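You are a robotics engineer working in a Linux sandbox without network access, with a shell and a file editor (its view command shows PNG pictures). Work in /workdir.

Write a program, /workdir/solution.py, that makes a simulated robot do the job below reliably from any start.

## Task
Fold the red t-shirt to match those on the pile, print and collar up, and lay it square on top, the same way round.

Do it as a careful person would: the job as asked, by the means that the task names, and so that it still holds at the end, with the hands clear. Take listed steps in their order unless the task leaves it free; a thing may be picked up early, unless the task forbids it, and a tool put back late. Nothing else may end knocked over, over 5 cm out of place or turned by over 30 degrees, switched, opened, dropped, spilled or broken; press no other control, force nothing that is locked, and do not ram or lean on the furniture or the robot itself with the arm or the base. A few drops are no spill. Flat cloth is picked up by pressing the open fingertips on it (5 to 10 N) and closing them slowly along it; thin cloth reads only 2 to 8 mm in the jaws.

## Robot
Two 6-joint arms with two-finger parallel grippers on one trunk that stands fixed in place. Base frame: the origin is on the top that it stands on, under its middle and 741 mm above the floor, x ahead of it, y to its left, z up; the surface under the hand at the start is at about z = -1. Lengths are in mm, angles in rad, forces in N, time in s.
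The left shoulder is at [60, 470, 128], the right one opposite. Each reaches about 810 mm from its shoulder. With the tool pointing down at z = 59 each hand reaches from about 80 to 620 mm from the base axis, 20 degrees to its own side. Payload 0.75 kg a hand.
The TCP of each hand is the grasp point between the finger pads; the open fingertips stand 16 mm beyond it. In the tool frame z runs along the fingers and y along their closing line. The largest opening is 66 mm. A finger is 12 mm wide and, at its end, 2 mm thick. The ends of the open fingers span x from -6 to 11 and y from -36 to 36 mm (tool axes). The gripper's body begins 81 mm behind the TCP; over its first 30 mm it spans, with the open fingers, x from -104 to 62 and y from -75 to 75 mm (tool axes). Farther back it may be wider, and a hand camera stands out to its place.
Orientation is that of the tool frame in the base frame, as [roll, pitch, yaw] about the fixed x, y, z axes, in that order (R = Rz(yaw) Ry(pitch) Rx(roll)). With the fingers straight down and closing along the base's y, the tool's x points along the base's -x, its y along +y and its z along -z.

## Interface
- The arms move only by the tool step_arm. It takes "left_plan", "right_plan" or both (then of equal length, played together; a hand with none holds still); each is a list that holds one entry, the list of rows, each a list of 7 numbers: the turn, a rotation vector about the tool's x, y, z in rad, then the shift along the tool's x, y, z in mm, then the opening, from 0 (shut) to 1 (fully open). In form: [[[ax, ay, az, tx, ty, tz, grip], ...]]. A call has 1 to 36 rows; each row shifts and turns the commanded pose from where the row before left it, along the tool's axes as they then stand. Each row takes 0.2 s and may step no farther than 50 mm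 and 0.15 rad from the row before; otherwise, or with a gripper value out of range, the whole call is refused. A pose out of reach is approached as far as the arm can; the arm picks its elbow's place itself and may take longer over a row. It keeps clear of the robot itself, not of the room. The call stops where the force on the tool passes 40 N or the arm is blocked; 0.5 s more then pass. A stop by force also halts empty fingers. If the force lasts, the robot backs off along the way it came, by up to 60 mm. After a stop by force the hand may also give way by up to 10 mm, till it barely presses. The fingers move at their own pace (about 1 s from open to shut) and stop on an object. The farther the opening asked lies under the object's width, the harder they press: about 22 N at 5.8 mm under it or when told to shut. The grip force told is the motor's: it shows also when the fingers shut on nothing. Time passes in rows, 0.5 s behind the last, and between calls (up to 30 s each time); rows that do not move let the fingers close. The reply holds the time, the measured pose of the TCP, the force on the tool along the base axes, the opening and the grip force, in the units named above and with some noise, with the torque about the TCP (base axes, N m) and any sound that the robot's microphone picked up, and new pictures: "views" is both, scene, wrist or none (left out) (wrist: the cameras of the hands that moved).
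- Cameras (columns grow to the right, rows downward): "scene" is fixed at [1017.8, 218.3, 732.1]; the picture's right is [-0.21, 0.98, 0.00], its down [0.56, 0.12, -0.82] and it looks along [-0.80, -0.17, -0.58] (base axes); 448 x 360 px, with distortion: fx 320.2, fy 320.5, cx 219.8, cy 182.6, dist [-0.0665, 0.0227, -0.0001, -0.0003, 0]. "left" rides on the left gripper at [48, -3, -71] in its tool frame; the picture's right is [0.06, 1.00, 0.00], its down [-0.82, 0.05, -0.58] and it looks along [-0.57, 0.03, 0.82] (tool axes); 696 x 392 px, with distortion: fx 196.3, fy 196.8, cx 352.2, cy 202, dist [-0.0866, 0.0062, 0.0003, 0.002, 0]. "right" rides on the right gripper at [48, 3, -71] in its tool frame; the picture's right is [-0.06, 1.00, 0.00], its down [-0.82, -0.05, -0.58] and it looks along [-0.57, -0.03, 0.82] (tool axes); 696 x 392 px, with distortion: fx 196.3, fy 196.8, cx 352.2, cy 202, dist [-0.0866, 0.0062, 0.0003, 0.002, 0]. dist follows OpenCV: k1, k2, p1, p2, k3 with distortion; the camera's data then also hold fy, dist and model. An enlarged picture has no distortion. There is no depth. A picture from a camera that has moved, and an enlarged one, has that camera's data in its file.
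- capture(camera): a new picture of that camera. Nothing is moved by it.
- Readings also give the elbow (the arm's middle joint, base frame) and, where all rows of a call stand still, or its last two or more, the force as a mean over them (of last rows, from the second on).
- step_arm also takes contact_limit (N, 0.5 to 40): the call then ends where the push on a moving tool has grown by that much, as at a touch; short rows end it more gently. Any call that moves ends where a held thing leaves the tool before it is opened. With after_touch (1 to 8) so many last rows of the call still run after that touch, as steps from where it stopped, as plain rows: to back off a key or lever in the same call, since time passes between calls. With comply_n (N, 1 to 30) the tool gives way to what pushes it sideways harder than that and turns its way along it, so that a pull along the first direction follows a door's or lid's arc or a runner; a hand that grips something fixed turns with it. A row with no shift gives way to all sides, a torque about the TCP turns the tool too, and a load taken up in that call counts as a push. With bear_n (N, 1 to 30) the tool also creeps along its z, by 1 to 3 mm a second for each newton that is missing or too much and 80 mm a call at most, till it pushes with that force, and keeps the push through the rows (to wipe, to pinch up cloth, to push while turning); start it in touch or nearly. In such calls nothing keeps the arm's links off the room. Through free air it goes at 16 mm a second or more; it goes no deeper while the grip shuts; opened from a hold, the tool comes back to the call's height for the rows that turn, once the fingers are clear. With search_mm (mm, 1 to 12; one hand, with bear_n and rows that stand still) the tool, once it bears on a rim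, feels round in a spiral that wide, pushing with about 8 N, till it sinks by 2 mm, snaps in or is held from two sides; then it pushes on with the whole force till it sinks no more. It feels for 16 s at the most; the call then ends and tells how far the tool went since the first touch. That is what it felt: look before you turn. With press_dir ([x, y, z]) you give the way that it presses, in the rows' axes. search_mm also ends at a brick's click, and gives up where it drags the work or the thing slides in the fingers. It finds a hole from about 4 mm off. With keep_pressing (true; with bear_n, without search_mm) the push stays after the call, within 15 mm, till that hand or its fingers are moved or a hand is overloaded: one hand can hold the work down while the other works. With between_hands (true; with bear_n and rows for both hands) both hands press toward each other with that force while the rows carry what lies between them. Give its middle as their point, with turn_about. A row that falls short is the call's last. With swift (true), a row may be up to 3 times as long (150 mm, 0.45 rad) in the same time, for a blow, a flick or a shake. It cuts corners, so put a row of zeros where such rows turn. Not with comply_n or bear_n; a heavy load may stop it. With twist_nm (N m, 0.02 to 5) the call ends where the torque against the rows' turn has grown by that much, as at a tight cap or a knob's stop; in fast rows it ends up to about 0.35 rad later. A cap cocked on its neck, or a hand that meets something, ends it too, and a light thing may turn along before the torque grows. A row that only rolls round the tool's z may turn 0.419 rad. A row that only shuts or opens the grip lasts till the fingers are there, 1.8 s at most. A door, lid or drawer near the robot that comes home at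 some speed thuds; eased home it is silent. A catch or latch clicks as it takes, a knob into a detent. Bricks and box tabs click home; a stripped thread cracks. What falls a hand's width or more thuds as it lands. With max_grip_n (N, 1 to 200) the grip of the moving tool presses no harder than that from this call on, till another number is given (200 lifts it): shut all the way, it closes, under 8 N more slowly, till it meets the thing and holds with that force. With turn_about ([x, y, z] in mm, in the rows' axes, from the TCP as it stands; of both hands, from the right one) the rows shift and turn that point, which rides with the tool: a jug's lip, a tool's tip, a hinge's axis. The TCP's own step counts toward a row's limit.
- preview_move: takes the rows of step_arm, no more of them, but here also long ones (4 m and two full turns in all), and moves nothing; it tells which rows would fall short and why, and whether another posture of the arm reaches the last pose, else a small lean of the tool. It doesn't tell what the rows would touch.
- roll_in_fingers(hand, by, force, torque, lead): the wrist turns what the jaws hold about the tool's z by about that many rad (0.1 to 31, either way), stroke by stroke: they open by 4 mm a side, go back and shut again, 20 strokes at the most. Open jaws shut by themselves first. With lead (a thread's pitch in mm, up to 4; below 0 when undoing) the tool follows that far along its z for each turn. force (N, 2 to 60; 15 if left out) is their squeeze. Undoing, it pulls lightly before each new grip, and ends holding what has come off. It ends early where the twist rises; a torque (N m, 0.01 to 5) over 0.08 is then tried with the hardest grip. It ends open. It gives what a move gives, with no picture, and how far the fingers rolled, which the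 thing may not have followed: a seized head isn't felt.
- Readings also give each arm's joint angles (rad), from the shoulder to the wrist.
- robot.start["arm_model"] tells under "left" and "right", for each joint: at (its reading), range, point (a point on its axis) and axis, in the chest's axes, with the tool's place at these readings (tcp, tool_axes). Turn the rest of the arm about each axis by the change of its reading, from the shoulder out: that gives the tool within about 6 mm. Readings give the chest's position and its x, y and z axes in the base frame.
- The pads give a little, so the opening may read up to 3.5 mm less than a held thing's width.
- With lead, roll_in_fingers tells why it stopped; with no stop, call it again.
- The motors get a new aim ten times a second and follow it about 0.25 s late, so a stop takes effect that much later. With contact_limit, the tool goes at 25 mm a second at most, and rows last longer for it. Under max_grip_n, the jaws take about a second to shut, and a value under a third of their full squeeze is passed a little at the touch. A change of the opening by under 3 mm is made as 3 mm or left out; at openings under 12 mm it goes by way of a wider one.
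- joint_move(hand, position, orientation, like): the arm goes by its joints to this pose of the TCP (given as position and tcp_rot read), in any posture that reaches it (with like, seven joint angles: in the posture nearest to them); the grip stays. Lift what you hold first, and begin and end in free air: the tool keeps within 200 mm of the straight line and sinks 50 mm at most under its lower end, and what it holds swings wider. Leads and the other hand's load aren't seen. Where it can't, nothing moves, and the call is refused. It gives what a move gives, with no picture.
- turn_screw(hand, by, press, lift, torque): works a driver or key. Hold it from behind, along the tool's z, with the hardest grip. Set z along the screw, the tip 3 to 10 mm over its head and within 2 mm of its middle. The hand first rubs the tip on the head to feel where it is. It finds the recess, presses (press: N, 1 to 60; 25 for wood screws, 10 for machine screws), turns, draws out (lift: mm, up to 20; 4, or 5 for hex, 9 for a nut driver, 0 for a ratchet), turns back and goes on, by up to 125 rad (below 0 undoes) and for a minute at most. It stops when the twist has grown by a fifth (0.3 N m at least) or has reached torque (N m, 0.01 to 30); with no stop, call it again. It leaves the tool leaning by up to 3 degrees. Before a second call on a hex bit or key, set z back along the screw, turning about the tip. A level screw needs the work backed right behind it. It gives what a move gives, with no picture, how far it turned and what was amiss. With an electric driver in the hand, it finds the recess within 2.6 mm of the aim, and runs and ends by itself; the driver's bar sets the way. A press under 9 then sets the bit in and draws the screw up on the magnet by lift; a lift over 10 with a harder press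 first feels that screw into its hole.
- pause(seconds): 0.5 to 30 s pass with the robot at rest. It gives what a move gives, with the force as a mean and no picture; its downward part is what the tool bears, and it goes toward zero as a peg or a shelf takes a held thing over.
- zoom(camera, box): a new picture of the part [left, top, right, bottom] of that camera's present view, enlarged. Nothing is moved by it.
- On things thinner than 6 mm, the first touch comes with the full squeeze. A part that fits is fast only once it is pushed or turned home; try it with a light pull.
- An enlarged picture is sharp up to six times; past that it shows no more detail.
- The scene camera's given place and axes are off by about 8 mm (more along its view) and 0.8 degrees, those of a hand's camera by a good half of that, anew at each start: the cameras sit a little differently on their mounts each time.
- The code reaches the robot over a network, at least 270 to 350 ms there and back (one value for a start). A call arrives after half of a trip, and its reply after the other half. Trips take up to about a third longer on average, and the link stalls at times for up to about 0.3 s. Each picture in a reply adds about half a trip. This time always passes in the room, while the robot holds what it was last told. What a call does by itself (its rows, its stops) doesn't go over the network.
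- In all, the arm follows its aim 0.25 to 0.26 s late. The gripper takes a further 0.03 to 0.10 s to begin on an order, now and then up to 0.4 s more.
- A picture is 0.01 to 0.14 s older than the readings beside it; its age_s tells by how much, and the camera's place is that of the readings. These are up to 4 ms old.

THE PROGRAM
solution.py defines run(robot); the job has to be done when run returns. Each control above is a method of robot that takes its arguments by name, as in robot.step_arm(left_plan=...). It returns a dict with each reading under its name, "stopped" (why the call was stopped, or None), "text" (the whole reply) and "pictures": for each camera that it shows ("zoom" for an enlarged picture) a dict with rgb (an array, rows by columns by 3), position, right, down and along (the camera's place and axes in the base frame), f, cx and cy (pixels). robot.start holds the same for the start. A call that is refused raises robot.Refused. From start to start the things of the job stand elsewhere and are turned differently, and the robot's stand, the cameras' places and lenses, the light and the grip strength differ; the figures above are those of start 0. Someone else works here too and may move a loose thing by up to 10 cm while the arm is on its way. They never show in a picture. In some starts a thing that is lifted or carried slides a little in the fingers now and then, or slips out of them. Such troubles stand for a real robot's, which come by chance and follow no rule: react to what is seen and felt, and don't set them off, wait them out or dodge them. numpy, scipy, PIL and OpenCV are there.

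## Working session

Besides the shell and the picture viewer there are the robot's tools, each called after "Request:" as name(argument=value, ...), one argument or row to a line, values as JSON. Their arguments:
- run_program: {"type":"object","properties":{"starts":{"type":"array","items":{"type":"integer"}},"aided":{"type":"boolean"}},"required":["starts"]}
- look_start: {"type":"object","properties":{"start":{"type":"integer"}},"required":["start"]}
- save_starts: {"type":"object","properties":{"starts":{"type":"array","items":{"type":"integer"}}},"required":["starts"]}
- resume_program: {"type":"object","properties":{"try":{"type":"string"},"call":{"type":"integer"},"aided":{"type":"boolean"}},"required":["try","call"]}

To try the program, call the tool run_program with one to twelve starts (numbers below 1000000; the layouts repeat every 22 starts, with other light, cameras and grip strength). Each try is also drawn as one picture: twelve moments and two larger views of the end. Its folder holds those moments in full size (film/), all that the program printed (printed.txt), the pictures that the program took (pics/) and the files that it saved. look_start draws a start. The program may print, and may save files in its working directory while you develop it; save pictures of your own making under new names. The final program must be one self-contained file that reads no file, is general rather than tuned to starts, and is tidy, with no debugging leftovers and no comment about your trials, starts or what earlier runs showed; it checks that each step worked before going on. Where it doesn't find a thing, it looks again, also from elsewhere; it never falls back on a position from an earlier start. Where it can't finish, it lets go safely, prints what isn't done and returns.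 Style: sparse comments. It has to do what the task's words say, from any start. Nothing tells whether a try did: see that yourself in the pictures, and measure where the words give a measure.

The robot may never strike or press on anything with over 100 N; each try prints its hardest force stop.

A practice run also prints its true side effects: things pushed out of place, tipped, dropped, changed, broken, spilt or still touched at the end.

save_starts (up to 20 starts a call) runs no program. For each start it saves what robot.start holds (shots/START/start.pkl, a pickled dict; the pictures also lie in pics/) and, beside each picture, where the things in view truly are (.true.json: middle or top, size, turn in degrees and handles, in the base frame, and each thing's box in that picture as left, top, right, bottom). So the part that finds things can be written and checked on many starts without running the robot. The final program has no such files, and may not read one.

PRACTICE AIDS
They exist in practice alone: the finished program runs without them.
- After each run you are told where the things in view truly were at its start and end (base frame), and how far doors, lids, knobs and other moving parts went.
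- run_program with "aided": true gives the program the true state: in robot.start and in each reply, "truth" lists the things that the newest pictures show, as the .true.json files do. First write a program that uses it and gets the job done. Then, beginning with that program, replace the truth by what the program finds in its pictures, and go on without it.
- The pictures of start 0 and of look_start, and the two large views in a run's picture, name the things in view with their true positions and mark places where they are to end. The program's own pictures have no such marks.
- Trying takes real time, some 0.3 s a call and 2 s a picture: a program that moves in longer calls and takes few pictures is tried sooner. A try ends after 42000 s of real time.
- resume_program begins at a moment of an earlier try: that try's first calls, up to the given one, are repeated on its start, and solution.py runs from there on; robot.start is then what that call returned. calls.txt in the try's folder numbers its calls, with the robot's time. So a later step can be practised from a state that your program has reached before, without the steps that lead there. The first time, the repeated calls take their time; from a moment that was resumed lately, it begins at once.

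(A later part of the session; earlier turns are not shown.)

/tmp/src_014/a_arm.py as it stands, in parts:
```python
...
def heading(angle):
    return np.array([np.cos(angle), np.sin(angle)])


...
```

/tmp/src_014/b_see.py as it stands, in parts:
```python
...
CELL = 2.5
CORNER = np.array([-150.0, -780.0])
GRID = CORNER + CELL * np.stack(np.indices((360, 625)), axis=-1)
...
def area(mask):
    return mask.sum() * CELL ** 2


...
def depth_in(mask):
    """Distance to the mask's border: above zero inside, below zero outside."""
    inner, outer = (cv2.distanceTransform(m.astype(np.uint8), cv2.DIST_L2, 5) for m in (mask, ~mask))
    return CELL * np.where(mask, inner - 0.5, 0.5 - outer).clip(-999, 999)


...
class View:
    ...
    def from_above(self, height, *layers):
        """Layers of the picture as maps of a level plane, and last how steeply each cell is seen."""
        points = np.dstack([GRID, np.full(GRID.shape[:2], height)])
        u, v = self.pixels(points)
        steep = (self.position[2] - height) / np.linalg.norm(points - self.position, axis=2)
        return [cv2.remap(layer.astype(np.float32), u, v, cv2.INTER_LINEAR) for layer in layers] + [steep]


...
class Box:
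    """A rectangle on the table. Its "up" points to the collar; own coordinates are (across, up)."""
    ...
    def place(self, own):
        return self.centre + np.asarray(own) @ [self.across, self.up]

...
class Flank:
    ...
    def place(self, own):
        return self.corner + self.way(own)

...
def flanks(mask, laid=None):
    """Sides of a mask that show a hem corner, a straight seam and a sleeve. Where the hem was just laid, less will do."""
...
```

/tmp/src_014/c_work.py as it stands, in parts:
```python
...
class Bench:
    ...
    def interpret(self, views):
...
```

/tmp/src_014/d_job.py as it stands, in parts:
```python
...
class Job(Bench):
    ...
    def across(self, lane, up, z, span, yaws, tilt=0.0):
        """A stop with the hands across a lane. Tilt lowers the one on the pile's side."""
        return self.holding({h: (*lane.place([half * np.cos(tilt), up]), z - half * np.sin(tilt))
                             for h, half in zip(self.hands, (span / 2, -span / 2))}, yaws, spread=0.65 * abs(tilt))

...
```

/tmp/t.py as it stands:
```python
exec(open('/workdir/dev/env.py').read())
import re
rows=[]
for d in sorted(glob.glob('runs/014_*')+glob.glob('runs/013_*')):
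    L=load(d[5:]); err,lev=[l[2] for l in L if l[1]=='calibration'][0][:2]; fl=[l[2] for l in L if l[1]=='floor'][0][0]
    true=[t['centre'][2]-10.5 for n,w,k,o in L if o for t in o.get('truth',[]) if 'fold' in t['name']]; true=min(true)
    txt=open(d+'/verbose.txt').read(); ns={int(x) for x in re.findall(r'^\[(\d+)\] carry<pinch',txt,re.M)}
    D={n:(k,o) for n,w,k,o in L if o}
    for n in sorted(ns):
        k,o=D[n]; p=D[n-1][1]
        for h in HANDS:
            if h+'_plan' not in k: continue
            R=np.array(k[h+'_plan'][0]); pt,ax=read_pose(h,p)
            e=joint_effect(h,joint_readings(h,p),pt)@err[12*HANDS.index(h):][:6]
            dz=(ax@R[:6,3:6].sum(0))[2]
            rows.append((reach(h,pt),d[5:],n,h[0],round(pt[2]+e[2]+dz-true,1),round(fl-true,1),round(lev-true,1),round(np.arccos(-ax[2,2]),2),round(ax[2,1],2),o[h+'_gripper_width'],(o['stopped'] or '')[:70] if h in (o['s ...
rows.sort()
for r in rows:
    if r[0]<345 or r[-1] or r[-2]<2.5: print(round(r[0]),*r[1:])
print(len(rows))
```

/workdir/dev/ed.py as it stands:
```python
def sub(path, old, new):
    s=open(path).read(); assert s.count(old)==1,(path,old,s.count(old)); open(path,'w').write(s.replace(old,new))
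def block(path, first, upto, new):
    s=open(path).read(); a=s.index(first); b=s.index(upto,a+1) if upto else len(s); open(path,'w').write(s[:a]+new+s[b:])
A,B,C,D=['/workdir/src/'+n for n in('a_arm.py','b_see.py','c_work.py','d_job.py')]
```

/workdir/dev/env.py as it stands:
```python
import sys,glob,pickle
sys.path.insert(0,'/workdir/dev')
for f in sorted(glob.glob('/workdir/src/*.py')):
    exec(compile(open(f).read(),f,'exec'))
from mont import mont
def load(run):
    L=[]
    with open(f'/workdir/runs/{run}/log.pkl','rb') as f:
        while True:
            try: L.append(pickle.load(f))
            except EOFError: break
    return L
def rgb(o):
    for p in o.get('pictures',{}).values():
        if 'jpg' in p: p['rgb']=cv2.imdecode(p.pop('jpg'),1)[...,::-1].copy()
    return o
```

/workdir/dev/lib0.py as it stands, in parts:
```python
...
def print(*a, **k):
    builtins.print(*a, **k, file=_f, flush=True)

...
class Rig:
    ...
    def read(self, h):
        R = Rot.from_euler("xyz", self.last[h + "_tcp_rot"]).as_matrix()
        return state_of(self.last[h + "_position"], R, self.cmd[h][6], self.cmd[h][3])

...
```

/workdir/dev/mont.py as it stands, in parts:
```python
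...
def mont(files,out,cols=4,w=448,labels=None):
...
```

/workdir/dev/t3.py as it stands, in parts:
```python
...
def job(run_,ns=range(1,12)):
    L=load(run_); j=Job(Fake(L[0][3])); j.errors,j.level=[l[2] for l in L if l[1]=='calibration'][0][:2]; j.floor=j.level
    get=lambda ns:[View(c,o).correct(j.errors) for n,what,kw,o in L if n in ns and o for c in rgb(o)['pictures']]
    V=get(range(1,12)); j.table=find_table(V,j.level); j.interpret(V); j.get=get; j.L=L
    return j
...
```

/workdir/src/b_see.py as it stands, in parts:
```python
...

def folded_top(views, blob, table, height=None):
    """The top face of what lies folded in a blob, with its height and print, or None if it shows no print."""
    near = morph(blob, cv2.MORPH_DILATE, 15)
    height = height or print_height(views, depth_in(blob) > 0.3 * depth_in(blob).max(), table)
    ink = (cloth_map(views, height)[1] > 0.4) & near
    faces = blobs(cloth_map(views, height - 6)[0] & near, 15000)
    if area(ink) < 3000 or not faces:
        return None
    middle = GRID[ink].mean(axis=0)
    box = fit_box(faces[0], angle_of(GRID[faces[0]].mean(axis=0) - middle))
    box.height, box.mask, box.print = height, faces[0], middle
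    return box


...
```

```bash
cd /workdir && cat > /tmp/t2.py <<'E'
exec(open('/workdir/dev/t3.py').read().split("if __name__")[0])
import re
dbg_move=lambda *a:None; dbg=lambda *a:None; dbg_map=lambda *a:None
for s in (240,220,222,235):
    j=job(f'014_start{s}'); txt=open(f'runs/014_start{s}/verbose.txt').read()
    for f in sorted(glob.glob(f'runs/014_start{s}/m*_hover.jpg'))[1:(2 if s==240 else 9)]:
        n=int(f[-13:-10]); last=max(int(x) for x in re.findall(r'^look (\d+)',txt,re.M) if int(x)<n)
        j.pile=None; 
        try: j.interpret(j.get(range(last-2,last+1)))
        except Setback: continue
        out=[]
        for v in j.get([n]):
            wood, steep = v.from_above(j.level+6, v.wood & v.clear); m=(wood > 0.9) & (steep > 0.5)
            bad=m&(depth_in(j.mask)>16)
            out.append((v.camera,area(bad),area(m&(depth_in(j.mask)>25)),GRID[bad].mean(0).round().tolist() if bad.any() else ''))
            if s==240 and area(bad)>600:
                im=v.data['rgb'][...,::-1].copy(); im2=im.copy(); im2[v.wood&v.clear]//=2; im2[v.cloth,1]=200; cv2.imwrite('pics/a.png',np.hstack([im,im2]))
        print(s,n,out)
E
python3 /tmp/t2.py
```

```text
240 24 [('scene', np.float64(762.5), np.float64(600.0), [333.0, 29.0]), ('right', np.float64(0.0), np.float64(0.0), ''), ('left', np.float64(0.0), np.float64(0.0), '')]
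220 24 [('scene', np.float64(0.0), np.float64(0.0), ''), ('right', np.float64(0.0), np.float64(0.0), ''), ('left', np.float64(0.0), np.float64(0.0), '')]
220 43 [('scene', np.float64(0.0), np.float64(0.0), ''), ('right', np.float64(0.0), np.float64(0.0), ''), ('left', np.float64(0.0), np.float64(0.0), '')]
220 52 [('scene', np.float64(0.0), np.float64(0.0), ''), ('right', np.float64(0.0), np.float64(0.0), ''), ('left', np.float64(0.0), np.float64(0.0), '')]
220 69 [('scene', np.float64(0.0), np.float64(0.0), ''), ('right', np.float64(0.0), np.float64(0.0), ''), ('left', np.float64(25.0), np.float64(25.0), [352.0, -121.0])]
222 24 [('scene', np.float64(0.0), np.float64(0.0), ''), ('right', np.float64(0.0), np.float64(0.0), ''), ('left', np.float64(0.0), np.float64(0.0), '')]
222 33 [('scene', np.float64(0.0), np.float64(0.0), ''), ('right', np.float64(0.0), np.float64(0.0), ''), ('left', np.float64(0.0), np.float64(0.0), '')]
222 43 [('scene', np.float64(0.0), np.float64(0.0), ''), ('right', np.float64(0.0), np.float64(0.0), ''), ('left', np.float64(0.0), np.float64(0.0), '')]
222 52 [('scene', np.float64(0.0), np.float64(0.0), ''), ('right', np.float64(0.0), np.float64(0.0), ''), ('left', np.float64(0.0), np.float64(0.0), '')]
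222 69 [('scene', np.float64(0.0), np.float64(0.0), ''), ('right', np.float64(150.0), np.float64(143.75), [428.0, -55.0]), ('left', np.float64(0.0), np.float64(0.0), '')]
235 24 [('scene', np.float64(0.0), np.float64(0.0), ''), ('right', np.float64(0.0), np.float64(0.0), ''), ('left', np.float64(0.0), np.float64(0.0), '')]
235 33 [('scene', np.float64(0.0), np.float64(0.0), ''), ('right', np.float64(0.0), np.float64(0.0), ''), ('left', np.float64(450.0), np.float64(450.0), [230.0, -18.0])]
235 43 [('scene', np.float64(0.0), np.float64(0.0), ''), ('right', np.float64(0.0), np.float64(0.0), ''), ('left', np.float64(0.0), np.float64(0.0), '')]
235 52 [('scene', np.float64(0.0), np.float64(0.0), ''), ('right', np.float64(0.0), np.float64(0.0), ''), ('left', np.float64(0.0), np.float64(0.0), '')]
235 70 [('scene', np.float64(0.0), np.float64(0.0), ''), ('right', np.float64(0.0), np.float64(0.0), ''), ('left', np.float64(0.0), np.float64(0.0), '')]
```

```bash
cd /workdir && sed -i "s/fl=\[l\[2\] for l in L if l\[1\]=='floor'\]\[0\]\[0\]/fl=([l[2] for l in L if l[1]=='floor']+[[lev]])[0][0]/" /tmp/t.py && python3 /tmp/t.py
```

```text
208 013_start123 17 l -6.1 -4.2 2.4 0.03 0.02 4.7 
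209 013_start129 26 r -0.2 0.4 0.1 0.1 -0.1 2.3 
211 013_start5 27 r -0.8 0.0 0.8 0.08 -0.08 2.2 
214 014_start227 67 r -3.0 -2.3 -1.7 0.08 0.07 40.7 stopped in row 7 (right hand): the force on the tool passed its limit 
216 014_start221 25 l 2.3 4.3 4.5 0.33 0.06 14.2 stopped in row 7 (left hand): the force on the tool passed its limit a
219 013_start14 53 r -0.3 0.5 0.7 0.04 0.04 2.9 
220 014_start227 60 r -3.0 -2.3 -1.7 0.08 0.06 33.2 stopped in row 7 (right hand): the force on the tool passed its limit 
222 014_start221 32 l 2.4 4.3 4.5 0.32 0.05 4.6 stopped in row 7 (left hand): the force on the tool passed its limit a
226 014_start221 39 l 2.4 4.3 4.5 0.31 0.05 5.5 stopped in row 7 (left hand): the force on the tool passed its limit a
229 014_start227 53 r -3.1 -2.3 -1.7 0.08 0.07 37.2 stopped in row 7 (right hand): the force on the tool passed its limit 
235 014_start239 26 r -0.9 -0.0 0.8 0.1 -0.1 3.5 
237 013_start116 26 r -1.1 -0.3 0.9 0.03 -0.03 2.9 
238 014_start222 45 r -1.3 -0.2 0.6 0.06 0.06 2.7 
240 013_start121 54 r 2.7 2.6 1.6 0.05 0.05 2.3 
240 013_start119 17 l -2.7 -0.6 1.4 0.06 0.01 3.4 
243 014_start224 34 r -1.1 0.1 1.4 0.07 -0.06 3.2 
249 014_start227 34 r -3.3 -2.3 -1.7 0.04 -0.03 2.5 
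250 013_start5 55 r -1.1 0.0 0.8 0.06 0.05 2.8 
262 013_start14 34 r -0.7 0.5 0.7 0.06 -0.05 2.6 
263 014_start220 26 r 1.6 2.0 1.0 0.07 -0.07 2.7 
276 014_start224 53 r -1.4 0.1 1.4 0.08 0.08 2.8 
280 014_start238 26 r -0.8 0.5 1.8 0.09 -0.08 2.4 
285 014_start227 25 r -5.0 -2.3 -1.7 0.31 -0.02 3.1 
287 014_start238 45 r -0.9 0.5 1.8 0.1 0.1 3.1 
288 013_start16 26 r -1.6 -0.1 0.5 0.12 -0.12 3.2 
289 014_start241 45 r -2.3 -0.8 3.2 0.08 0.07 2.7 
289 014_start239 35 r -1.4 -0.0 0.8 0.07 0.05 2.6 
291 014_start239 17 r -2.6 -0.0 0.8 0.26 0.0 4.5 
292 013_start129 17 r -2.2 0.4 0.1 0.04 0.0 3.6 
292 013_start129 35 r -2.2 0.4 0.1 0.03 -0.03 3.4 
299 014_start220 45 r 0.5 2.0 1.0 0.07 0.07 2.3 
307 014_start241 26 r -2.1 -0.8 3.2 0.05 -0.05 2.4 
307 014_start235 45 r 2.2 2.1 1.7 0.03 0.03 3.1 
324 014_start235 26 r 0.3 2.1 1.7 0.08 -0.07 3.2 
328 014_start239 61 r -2.7 -0.0 0.8 0.27 -0.02 35.5 stopped in row 7 (right hand): the force on the tool passed its limit 
328 014_start239 54 r -3.0 -0.0 0.8 0.27 -0.02 10.2 stopped in row 7 (right hand): the force on the tool passed its limit 
329 014_start227 43 r -4.1 -2.3 -1.7 0.1 0.09 3.1 
330 014_start222 26 r -2.3 -0.2 0.6 0.08 -0.08 2.2 
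337 013_start5 45 r -2.0 0.0 0.8 0.04 0.04 2.4 
340 013_start129 44 r -2.8 0.4 0.1 0.03 -0.01 2.3 
341 013_start121 35 r 0.7 2.6 1.6 0.04 -0.04 2.3 
344 014_start221 17 l 1.0 4.3 4.5 0.35 -0.03 4.2 
344 014_start228 26 r -0.5 1.7 2.6 0.11 -0.11 2.4 
376 013_start14 43 r -1.4 0.5 0.7 0.06 0.05 2.3 
392 013_start5 36 r -2.8 0.0 0.8 0.05 0.05 2.0 
392 014_start235 35 r 0.9 2.1 1.7 0.04 0.04 2.2 
396 014_start230 42 r -0.1 2.7 1.8 0.07 0.07 2.4 
399 014_start241 35 r -2.1 -0.8 3.2 0.08 0.07 2.4 
400 013_start116 35 r -3.2 -0.3 0.9 0.09 0.09 2.4 
417 014_start220 35 r -1.1 2.0 1.0 0.06 0.06 2.3 
441 013_start121 35 l -0.8 2.6 1.6 0.07 -0.06 2.3 
446 014_start241 26 l -3.7 -0.8 3.2 0.08 -0.04 2.4 
456 014_start230 17 l -2.2 2.7 1.8 0.31 0.04 4.2 stopped in row 8 (right hand): the held thing left the tool; the comma
482 013_start116 26 l -4.6 -0.3 0.9 0.09 -0.09 2.4 
485 014_start230 17 r -2.9 2.7 1.8 0.29 -0.02 0.0 stopped in row 8 (right hand): the held thing left the tool; the comma
597 013_start5 45 l -8.0 0.0 0.8 0.12 -0.09 2.2 
649 014_start222 35 l -8.3 -0.2 0.6 0.38 -0.04 2.2 
658 013_start16 35 l -13.0 -0.1 0.5 0.37 -0.06 2.4 
662 014_start220 35 l -11.8 2.0 1.0 0.39 -0.05 2.0 
221
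```

View /workdir/pics/a.png

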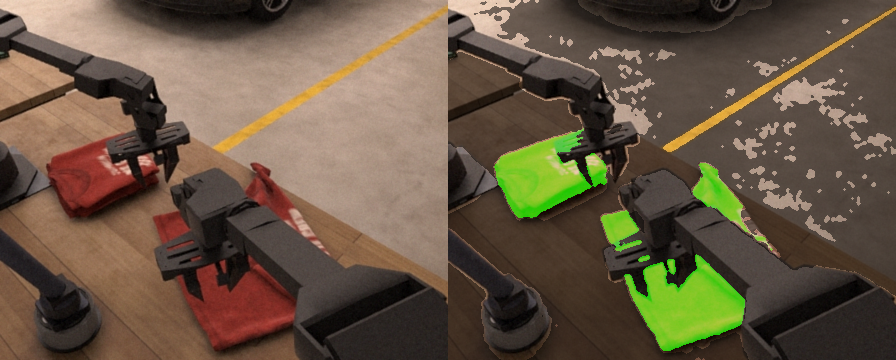

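```bash
cd /workdir && ST=turn_over ALL=turn_over python3 dev/tr.py 14 220 222 238 241 230 | grep -v "^3[5] \|^42 turn_over \[-[0-9]\{3\},[0-9]\{3\}"; grep -A9 ^turn_over runs/014_start220/verbose.txt | cut -c1-200; ST=turn_over ALL=turn_over python3 dev/tr.py 13 5 121;  grep -A8 ^turn_over runs/013_start5/verbose.txt | cut -c1-200 | tail -4
cat > /tmp/t3.py <<'E'
exec(open('/workdir/dev/t3.py').read().split("if __name__")[0])
import re
dbg_move=lambda *a:None; dbg=lambda *a:None; _map=dbg_map; dbg_map=lambda *a:None
S={}
for s in (220,222,224,227,228,230,235,238,239,241):
    j=job(f'014_start{s}'); txt=open(f'runs/014_start{s}/verbose.txt').read()
    for st in ('shake_out','spread_out','turn_over','fold_side','fold_in_half'):
        m=re.search(r'^'+st+r'.*?^look (\d+)',txt,re.M|re.S)
        if not m: continue
        n=int(m[1]); j.interpret(j.get(range(n-2,n+1)))
        T=[t for k,w,kw,o in j.L if k==n and o for t in o.get('truth',[]) if t['name']=='red t-shirt']
        S[s,st]=dict(mask=j.mask,ink=j.ink.astype(np.float16),pile=vars(j.pile),table=vars(j.table),level=j.level,truth=T and T[0],im=cv2.imencode('.jpg',_map('',j.views,j.level+6))[1],start={k:v for k,v in j.L[0][3].items() if k!='pictures'})
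pickle.dump(S,open('dev/s14.pkl','wb'))
E
python3 /tmp/t3.py
```

```text
== 220
36 turn_over [-271,11,478] [-277,-6,136] [-206,337,42] [-297,342,508] [-300,393,292] top 532
37 turn_over [-37,14,56] [-322,-16,2] [-430,319,8] [-55,339,50] [-210,440,2] top 76
38 turn_over [-142,15,36] [-323,-17,2] [-430,324,8] [-203,330,6] [-202,443,4] top 42
42 turn_over [-159,22,16] [-323,-17,2] [-430,324,8] [-215,331,10] [-216,441,8] top 40
== 222
36 turn_over [-268,10,470] [-294,2,150] [-195,337,42] [-276,349,500] [-284,376,286] top 528
37 turn_over [-38,15,46] [-305,-15,2] [-417,333,2] [-45,357,46] [-230,375,16] top 70
38 turn_over [-130,10,28] [-305,-15,2] [-415,333,2] [-189,327,4] [-223,375,18] top 42
42 turn_over [-144,16,16] [-305,-15,2] [-415,333,2] [-196,326,6] [-229,377,18] top 42
== 238
36 turn_over [-257,6,460] [-260,23,124] [-181,372,64] [-291,340,506] [-285,375,308] top 526
37 turn_over [-28,7,38] [-316,17,2] [-402,355,2] [-48,339,44] [-164,454,2] top 72
38 turn_over [-129,13,20] [-316,17,2] [-398,360,2] [-193,317,20] [-158,455,2] top 42
42 turn_over [-136,14,16] [-316,17,2] [-398,360,2] [-193,316,20] [-158,455,2] top 40
== 241
36 turn_over [-264,0,490] [-267,-11,142] [-213,330,42] [-284,320,526] [-266,378,294] top 544
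37 turn_over [-20,3,66] [-313,-25,2] [-443,318,2] [-35,319,56] [-204,412,28] top 82
38 turn_over [-137,1,46] [-313,-25,2] [-441,322,2] [-195,321,10] [-197,433,4] top 46
42 turn_over [-141,-2,30] [-313,-25,2] [-441,322,2] [-197,326,6] [-197,433,4] top 38
== 230
42 turn_over [-194,95,28] [-16,330,16] [-269,583,20] [-492,312,10] [-365,465,4] top 44
43 turn_over [-254,-5,460] [-244,17,126] [-196,365,56] [-283,320,522] [-267,312,306] top 544
44 turn_over [-22,1,38] [-296,11,2] [-406,359,2] [-37,327,58] [-173,314,6] top 92
45 turn_over [-122,2,20] [-293,13,2] [-404,364,2] [-212,322,10] [-165,315,6] top 50
49 turn_over [-134,5,20] [-293,13,2] [-404,363,2] [-223,323,8] [-173,316,6] top 46
turn_over True [ 667.5 -330. ] 110.0 12 95 [ 58. 379.] [-0.99  0.14]
plan 0.82 0 [] {'right': [448.48, -318.06, -4.53, -0.42, 0.02, 0.05, 0.62], 'left': [120.11, -192.38, -4.53, 1.29, -0.05, -0.4, 0.62]}
[33] pinch<take t=143.3 real=913 rows=13 | l [ 120 -192  120] e[-5  3 -5] F[ 0 12 -1] w42.5 | r [ 448 -318  120] e[-4 -1 -3] F[-5 -2 -1] w39.8
[34] pinch<take t=145.8 real=917 rows=4 | l [ 120 -192   11] e[-5  5 -6] F[-1 13  0] w42.5 | r [ 448 -318   11] e[1 2 2] F[1 0 2] w39.8
[35] carry<pinch t=148.8 real=953 rows=8 | l [ 120 -192   20] e[  1   6 -21] F[  2 -13  -1] w2.0 | r [ 448 -318   20] e[ -7   1 -12] F[ 1  1 -4] w2.3
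[36] carry<handle t=153.7 real=1007 rows=17 | l [306 -97 513] e[-3 -2 -3] F[-1  4 -2] w2.0 | r [ 413 -392  446] e[ 3  0 -5] F[-2 -1 -6] w2.3
[37] carry<handle t=159.1 real=1063 rows=20 | l [536 -14  58] e[-5  4 -4] F[-6  7  0] w2.0 | r [ 630 -313   23] e[-3  2 -4] F[-12  -4  -1] w2.3
[38] carry<handle t=162.5 real=1101 rows=10 | l [376 -72  13] e[-2  3 -2] F[-3 11  0] w2.0 | r [ 545 -344   13] e[-4  3 -9] F[ 6  2 -2] w2.3
[39] let_go<handle t=165.8 real=1133 rows=9 | l [331 -80 141] e[ -3   1 -23] F[ 2 -4 -2] w30.0 | r [ 504 -359  144] e[ -8   1 -11] F[ 0  0 -5] w29.2
[40] tour<look t=168.8 real=1136 rows=10 | l [420 280 280] e[-1  1 -3] F[-3  2 -3] w65.5 | r [ 420 -280  280] e[-3 -1 -1] F[-7 -3 -6] w65.5
== 5
45 turn_over [-244,69,18] [-19,226,-8] [-182,491,18] [-468,292,2] [-294,477,2] top 44
46 turn_over [-255,24,446] [-271,0,134] [-227,314,18] [-298,392,410] [-291,409,262] top 470
47 turn_over [-33,26,22] [-323,-4,2] [-354,315,2] [-85,382,6] [-199,434,8] top 46
48 turn_over [-121,24,10] [-323,-4,2] [-354,315,2] [-120,372,4] [-202,437,4] top 34
52 turn_over [-120,18,10] [-323,-4,2] [-354,315,2] [-120,376,6] [-203,437,6] top 36
== 121
44 turn_over [-243,159,40] [68,227,-4] [-25,608,18] [-384,504,10] [-168,621,2] top 42
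45 turn_over [-255,9,466] [-256,2,124] [-240,361,28] [-334,361,450] [-279,420,278] top 474
46 turn_over [-33,5,44] [-339,11,2] [-341,369,6] [-85,364,12] [-172,434,20] top 50
47 turn_over [-127,4,28] [-339,11,2] [-341,369,6] [-115,354,10] [-173,443,18] top 42
51 turn_over [-136,5,20] [-339,11,2] [-341,369,6] [-114,352,12] [-173,444,18] top 40
[44] pinch<take t=178.8 real=1590 rows=4 | l [ 115 -127   12] e[-2  5 -2] F[ 1 -2  3] w42.0 | r [ 363 -324   12] e[ 0 -1  4] F[1 0 2] w40.6
[45] carry<pinch t=182.7 real=1680 rows=8 | l [ 115 -127   22] e[  3   9 -24] F[ 0 -1 -2] w2.2 | r [ 363 -324   22] e[-6 -2 -7] F[ 0  1 -5] w2.4
[46] carry<handle t=187.6 real=1778 rows=17 | l [262 -43 456] e[-2 -1 -8] F[-3  7 -8] w2.2 | r [ 357 -374  448] e[ 5  2 -2] F[5 2 7] w2.4
[47] carry<handle t=192.6 real=1869 rows=18 | l [492  23  25] e[-3  4 -6] F[-5  6  1] w2.2 | r [ 579 -310   25] e[-4  0 -4] F[-9 -2 -1] w2.2
```

```bash
cd /workdir && cat > /tmp/p.py <<'E'
exec(open('dev/ed.py').read())
sub(B,'''def folded_top(''','''def print_frame(ink, region, rough_angle):
    """The middle of the print, turned so that the rows of its letters run across."""
    points, weights = GRID[region & (ink > 0.2)], ink[region & (ink > 0.2)]

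    def sharpness(angle):
        up = points @ heading(angle)
        rows = np.bincount((up - up.min() + 12).astype(int), weights, 400)
        return (ndimage.gaussian_filter1d(rows, 3, order=1) ** 2).sum()

    frame = Box(np.average(points, axis=0, weights=weights), max(rough_angle + np.radians(np.arange(-25, 26)), key=sharpness))
    low, high = np.percentile(frame.own(points)[:, 0], [3, 97])
    return Box(frame.place([(low + high) / 2, 0]), frame.angle)


def folded_top(''')
E
python3 /tmp/p.py; cat > /tmp/t4.py <<'E'
exec(open('/workdir/dev/env.py').read())
S=pickle.load(open('dev/s14.pkl','rb')); ims=[];labs=[]
px = lambda p: np.round(((np.asarray(p)[..., :2] - CORNER) / CELL * 2 + .5)[..., ::-1]).astype(np.int32)
for (s,st),d in S.items():
    if st!='spread_out': continue
    ink=d['ink'].astype(np.float32); F=[f for f in flanks(d['mask'],np.radians(152)) if f.handed==1]
    f=F[0]; c=print_frame(ink,d['mask'],f.angle); im=cv2.imdecode(d['im'],1)
    own=c.own(GRID[d['mask']]); top=own[abs(own[:,0]+102)<3,1].max()
    print(s,np.degrees([f.angle,c.angle]).round(),f.own(c.centre).round(),'top',top.round(),'neck',c.own(np.array(d['truth']['neck'][:2])).round(),'hem',f.own(np.array(d['truth']['own_corners'])[:2,:2]).round().tolist())
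    cv2.polylines(im,[px(c.place([[-102,top],[-102,0],[102,0],[0,0],[0,181]])),px(f.place([[0,100],[0,0],[-70,0],[-70,29]]))],False,(255,255,0),1)
    ims.append(im[130:630,250:810]); labs.append(str(s))
mont(ims,'pics/a.png',5,390,labs)
E
python3 /tmp/t4.py
```

```text
220 [-204. -206.] [-164.  316.] top 92.0 neck [ 9. 93.] hem [[-1.0, 16.0], [-309.0, 20.0]]
222 [-202. -203.] [-175.  309.] top 111.0 neck [ 6. 89.] hem [[-7.0, 17.0], [-315.0, 6.0]]
224 [-210. -210.] [-167.  295.] top 88.0 neck [ 7. 50.] hem [[2.0, -1.0], [-325.0, 21.0]]
227 [-215. -218.] [-178.  272.] top 104.0 neck [ 7. 70.] hem [[-9.0, 5.0], [-322.0, 14.0]]
228 [-198. -203.] [-181.  293.] top 92.0 neck [ 1. 54.] hem [[-12.0, 19.0], [-316.0, 28.0]]
230 [-204. -206.] [-173.  297.] top 94.0 neck [ 3. 75.] hem [[3.0, 15.0], [-317.0, 23.0]]
235 [-205. -206.] [-178.  315.] top 105.0 neck [-1. 57.] hem [[0.0, 17.0], [-319.0, 20.0]]
238 [-206. -206.] [-168.  315.] top 109.0 neck [ 5. 78.] hem [[-13.0, 7.0], [-339.0, 12.0]]
239 [-216. -222.] [-186.  232.] top 98.0 neck [ 3. 98.] hem [[4.0, 13.0], [-327.0, 15.0]]
241 [-204. -206.] [-185.  286.] top 108.0 neck [ 14. 107.] hem [[-9.0, 14.0], [-310.0, -3.0]]
```

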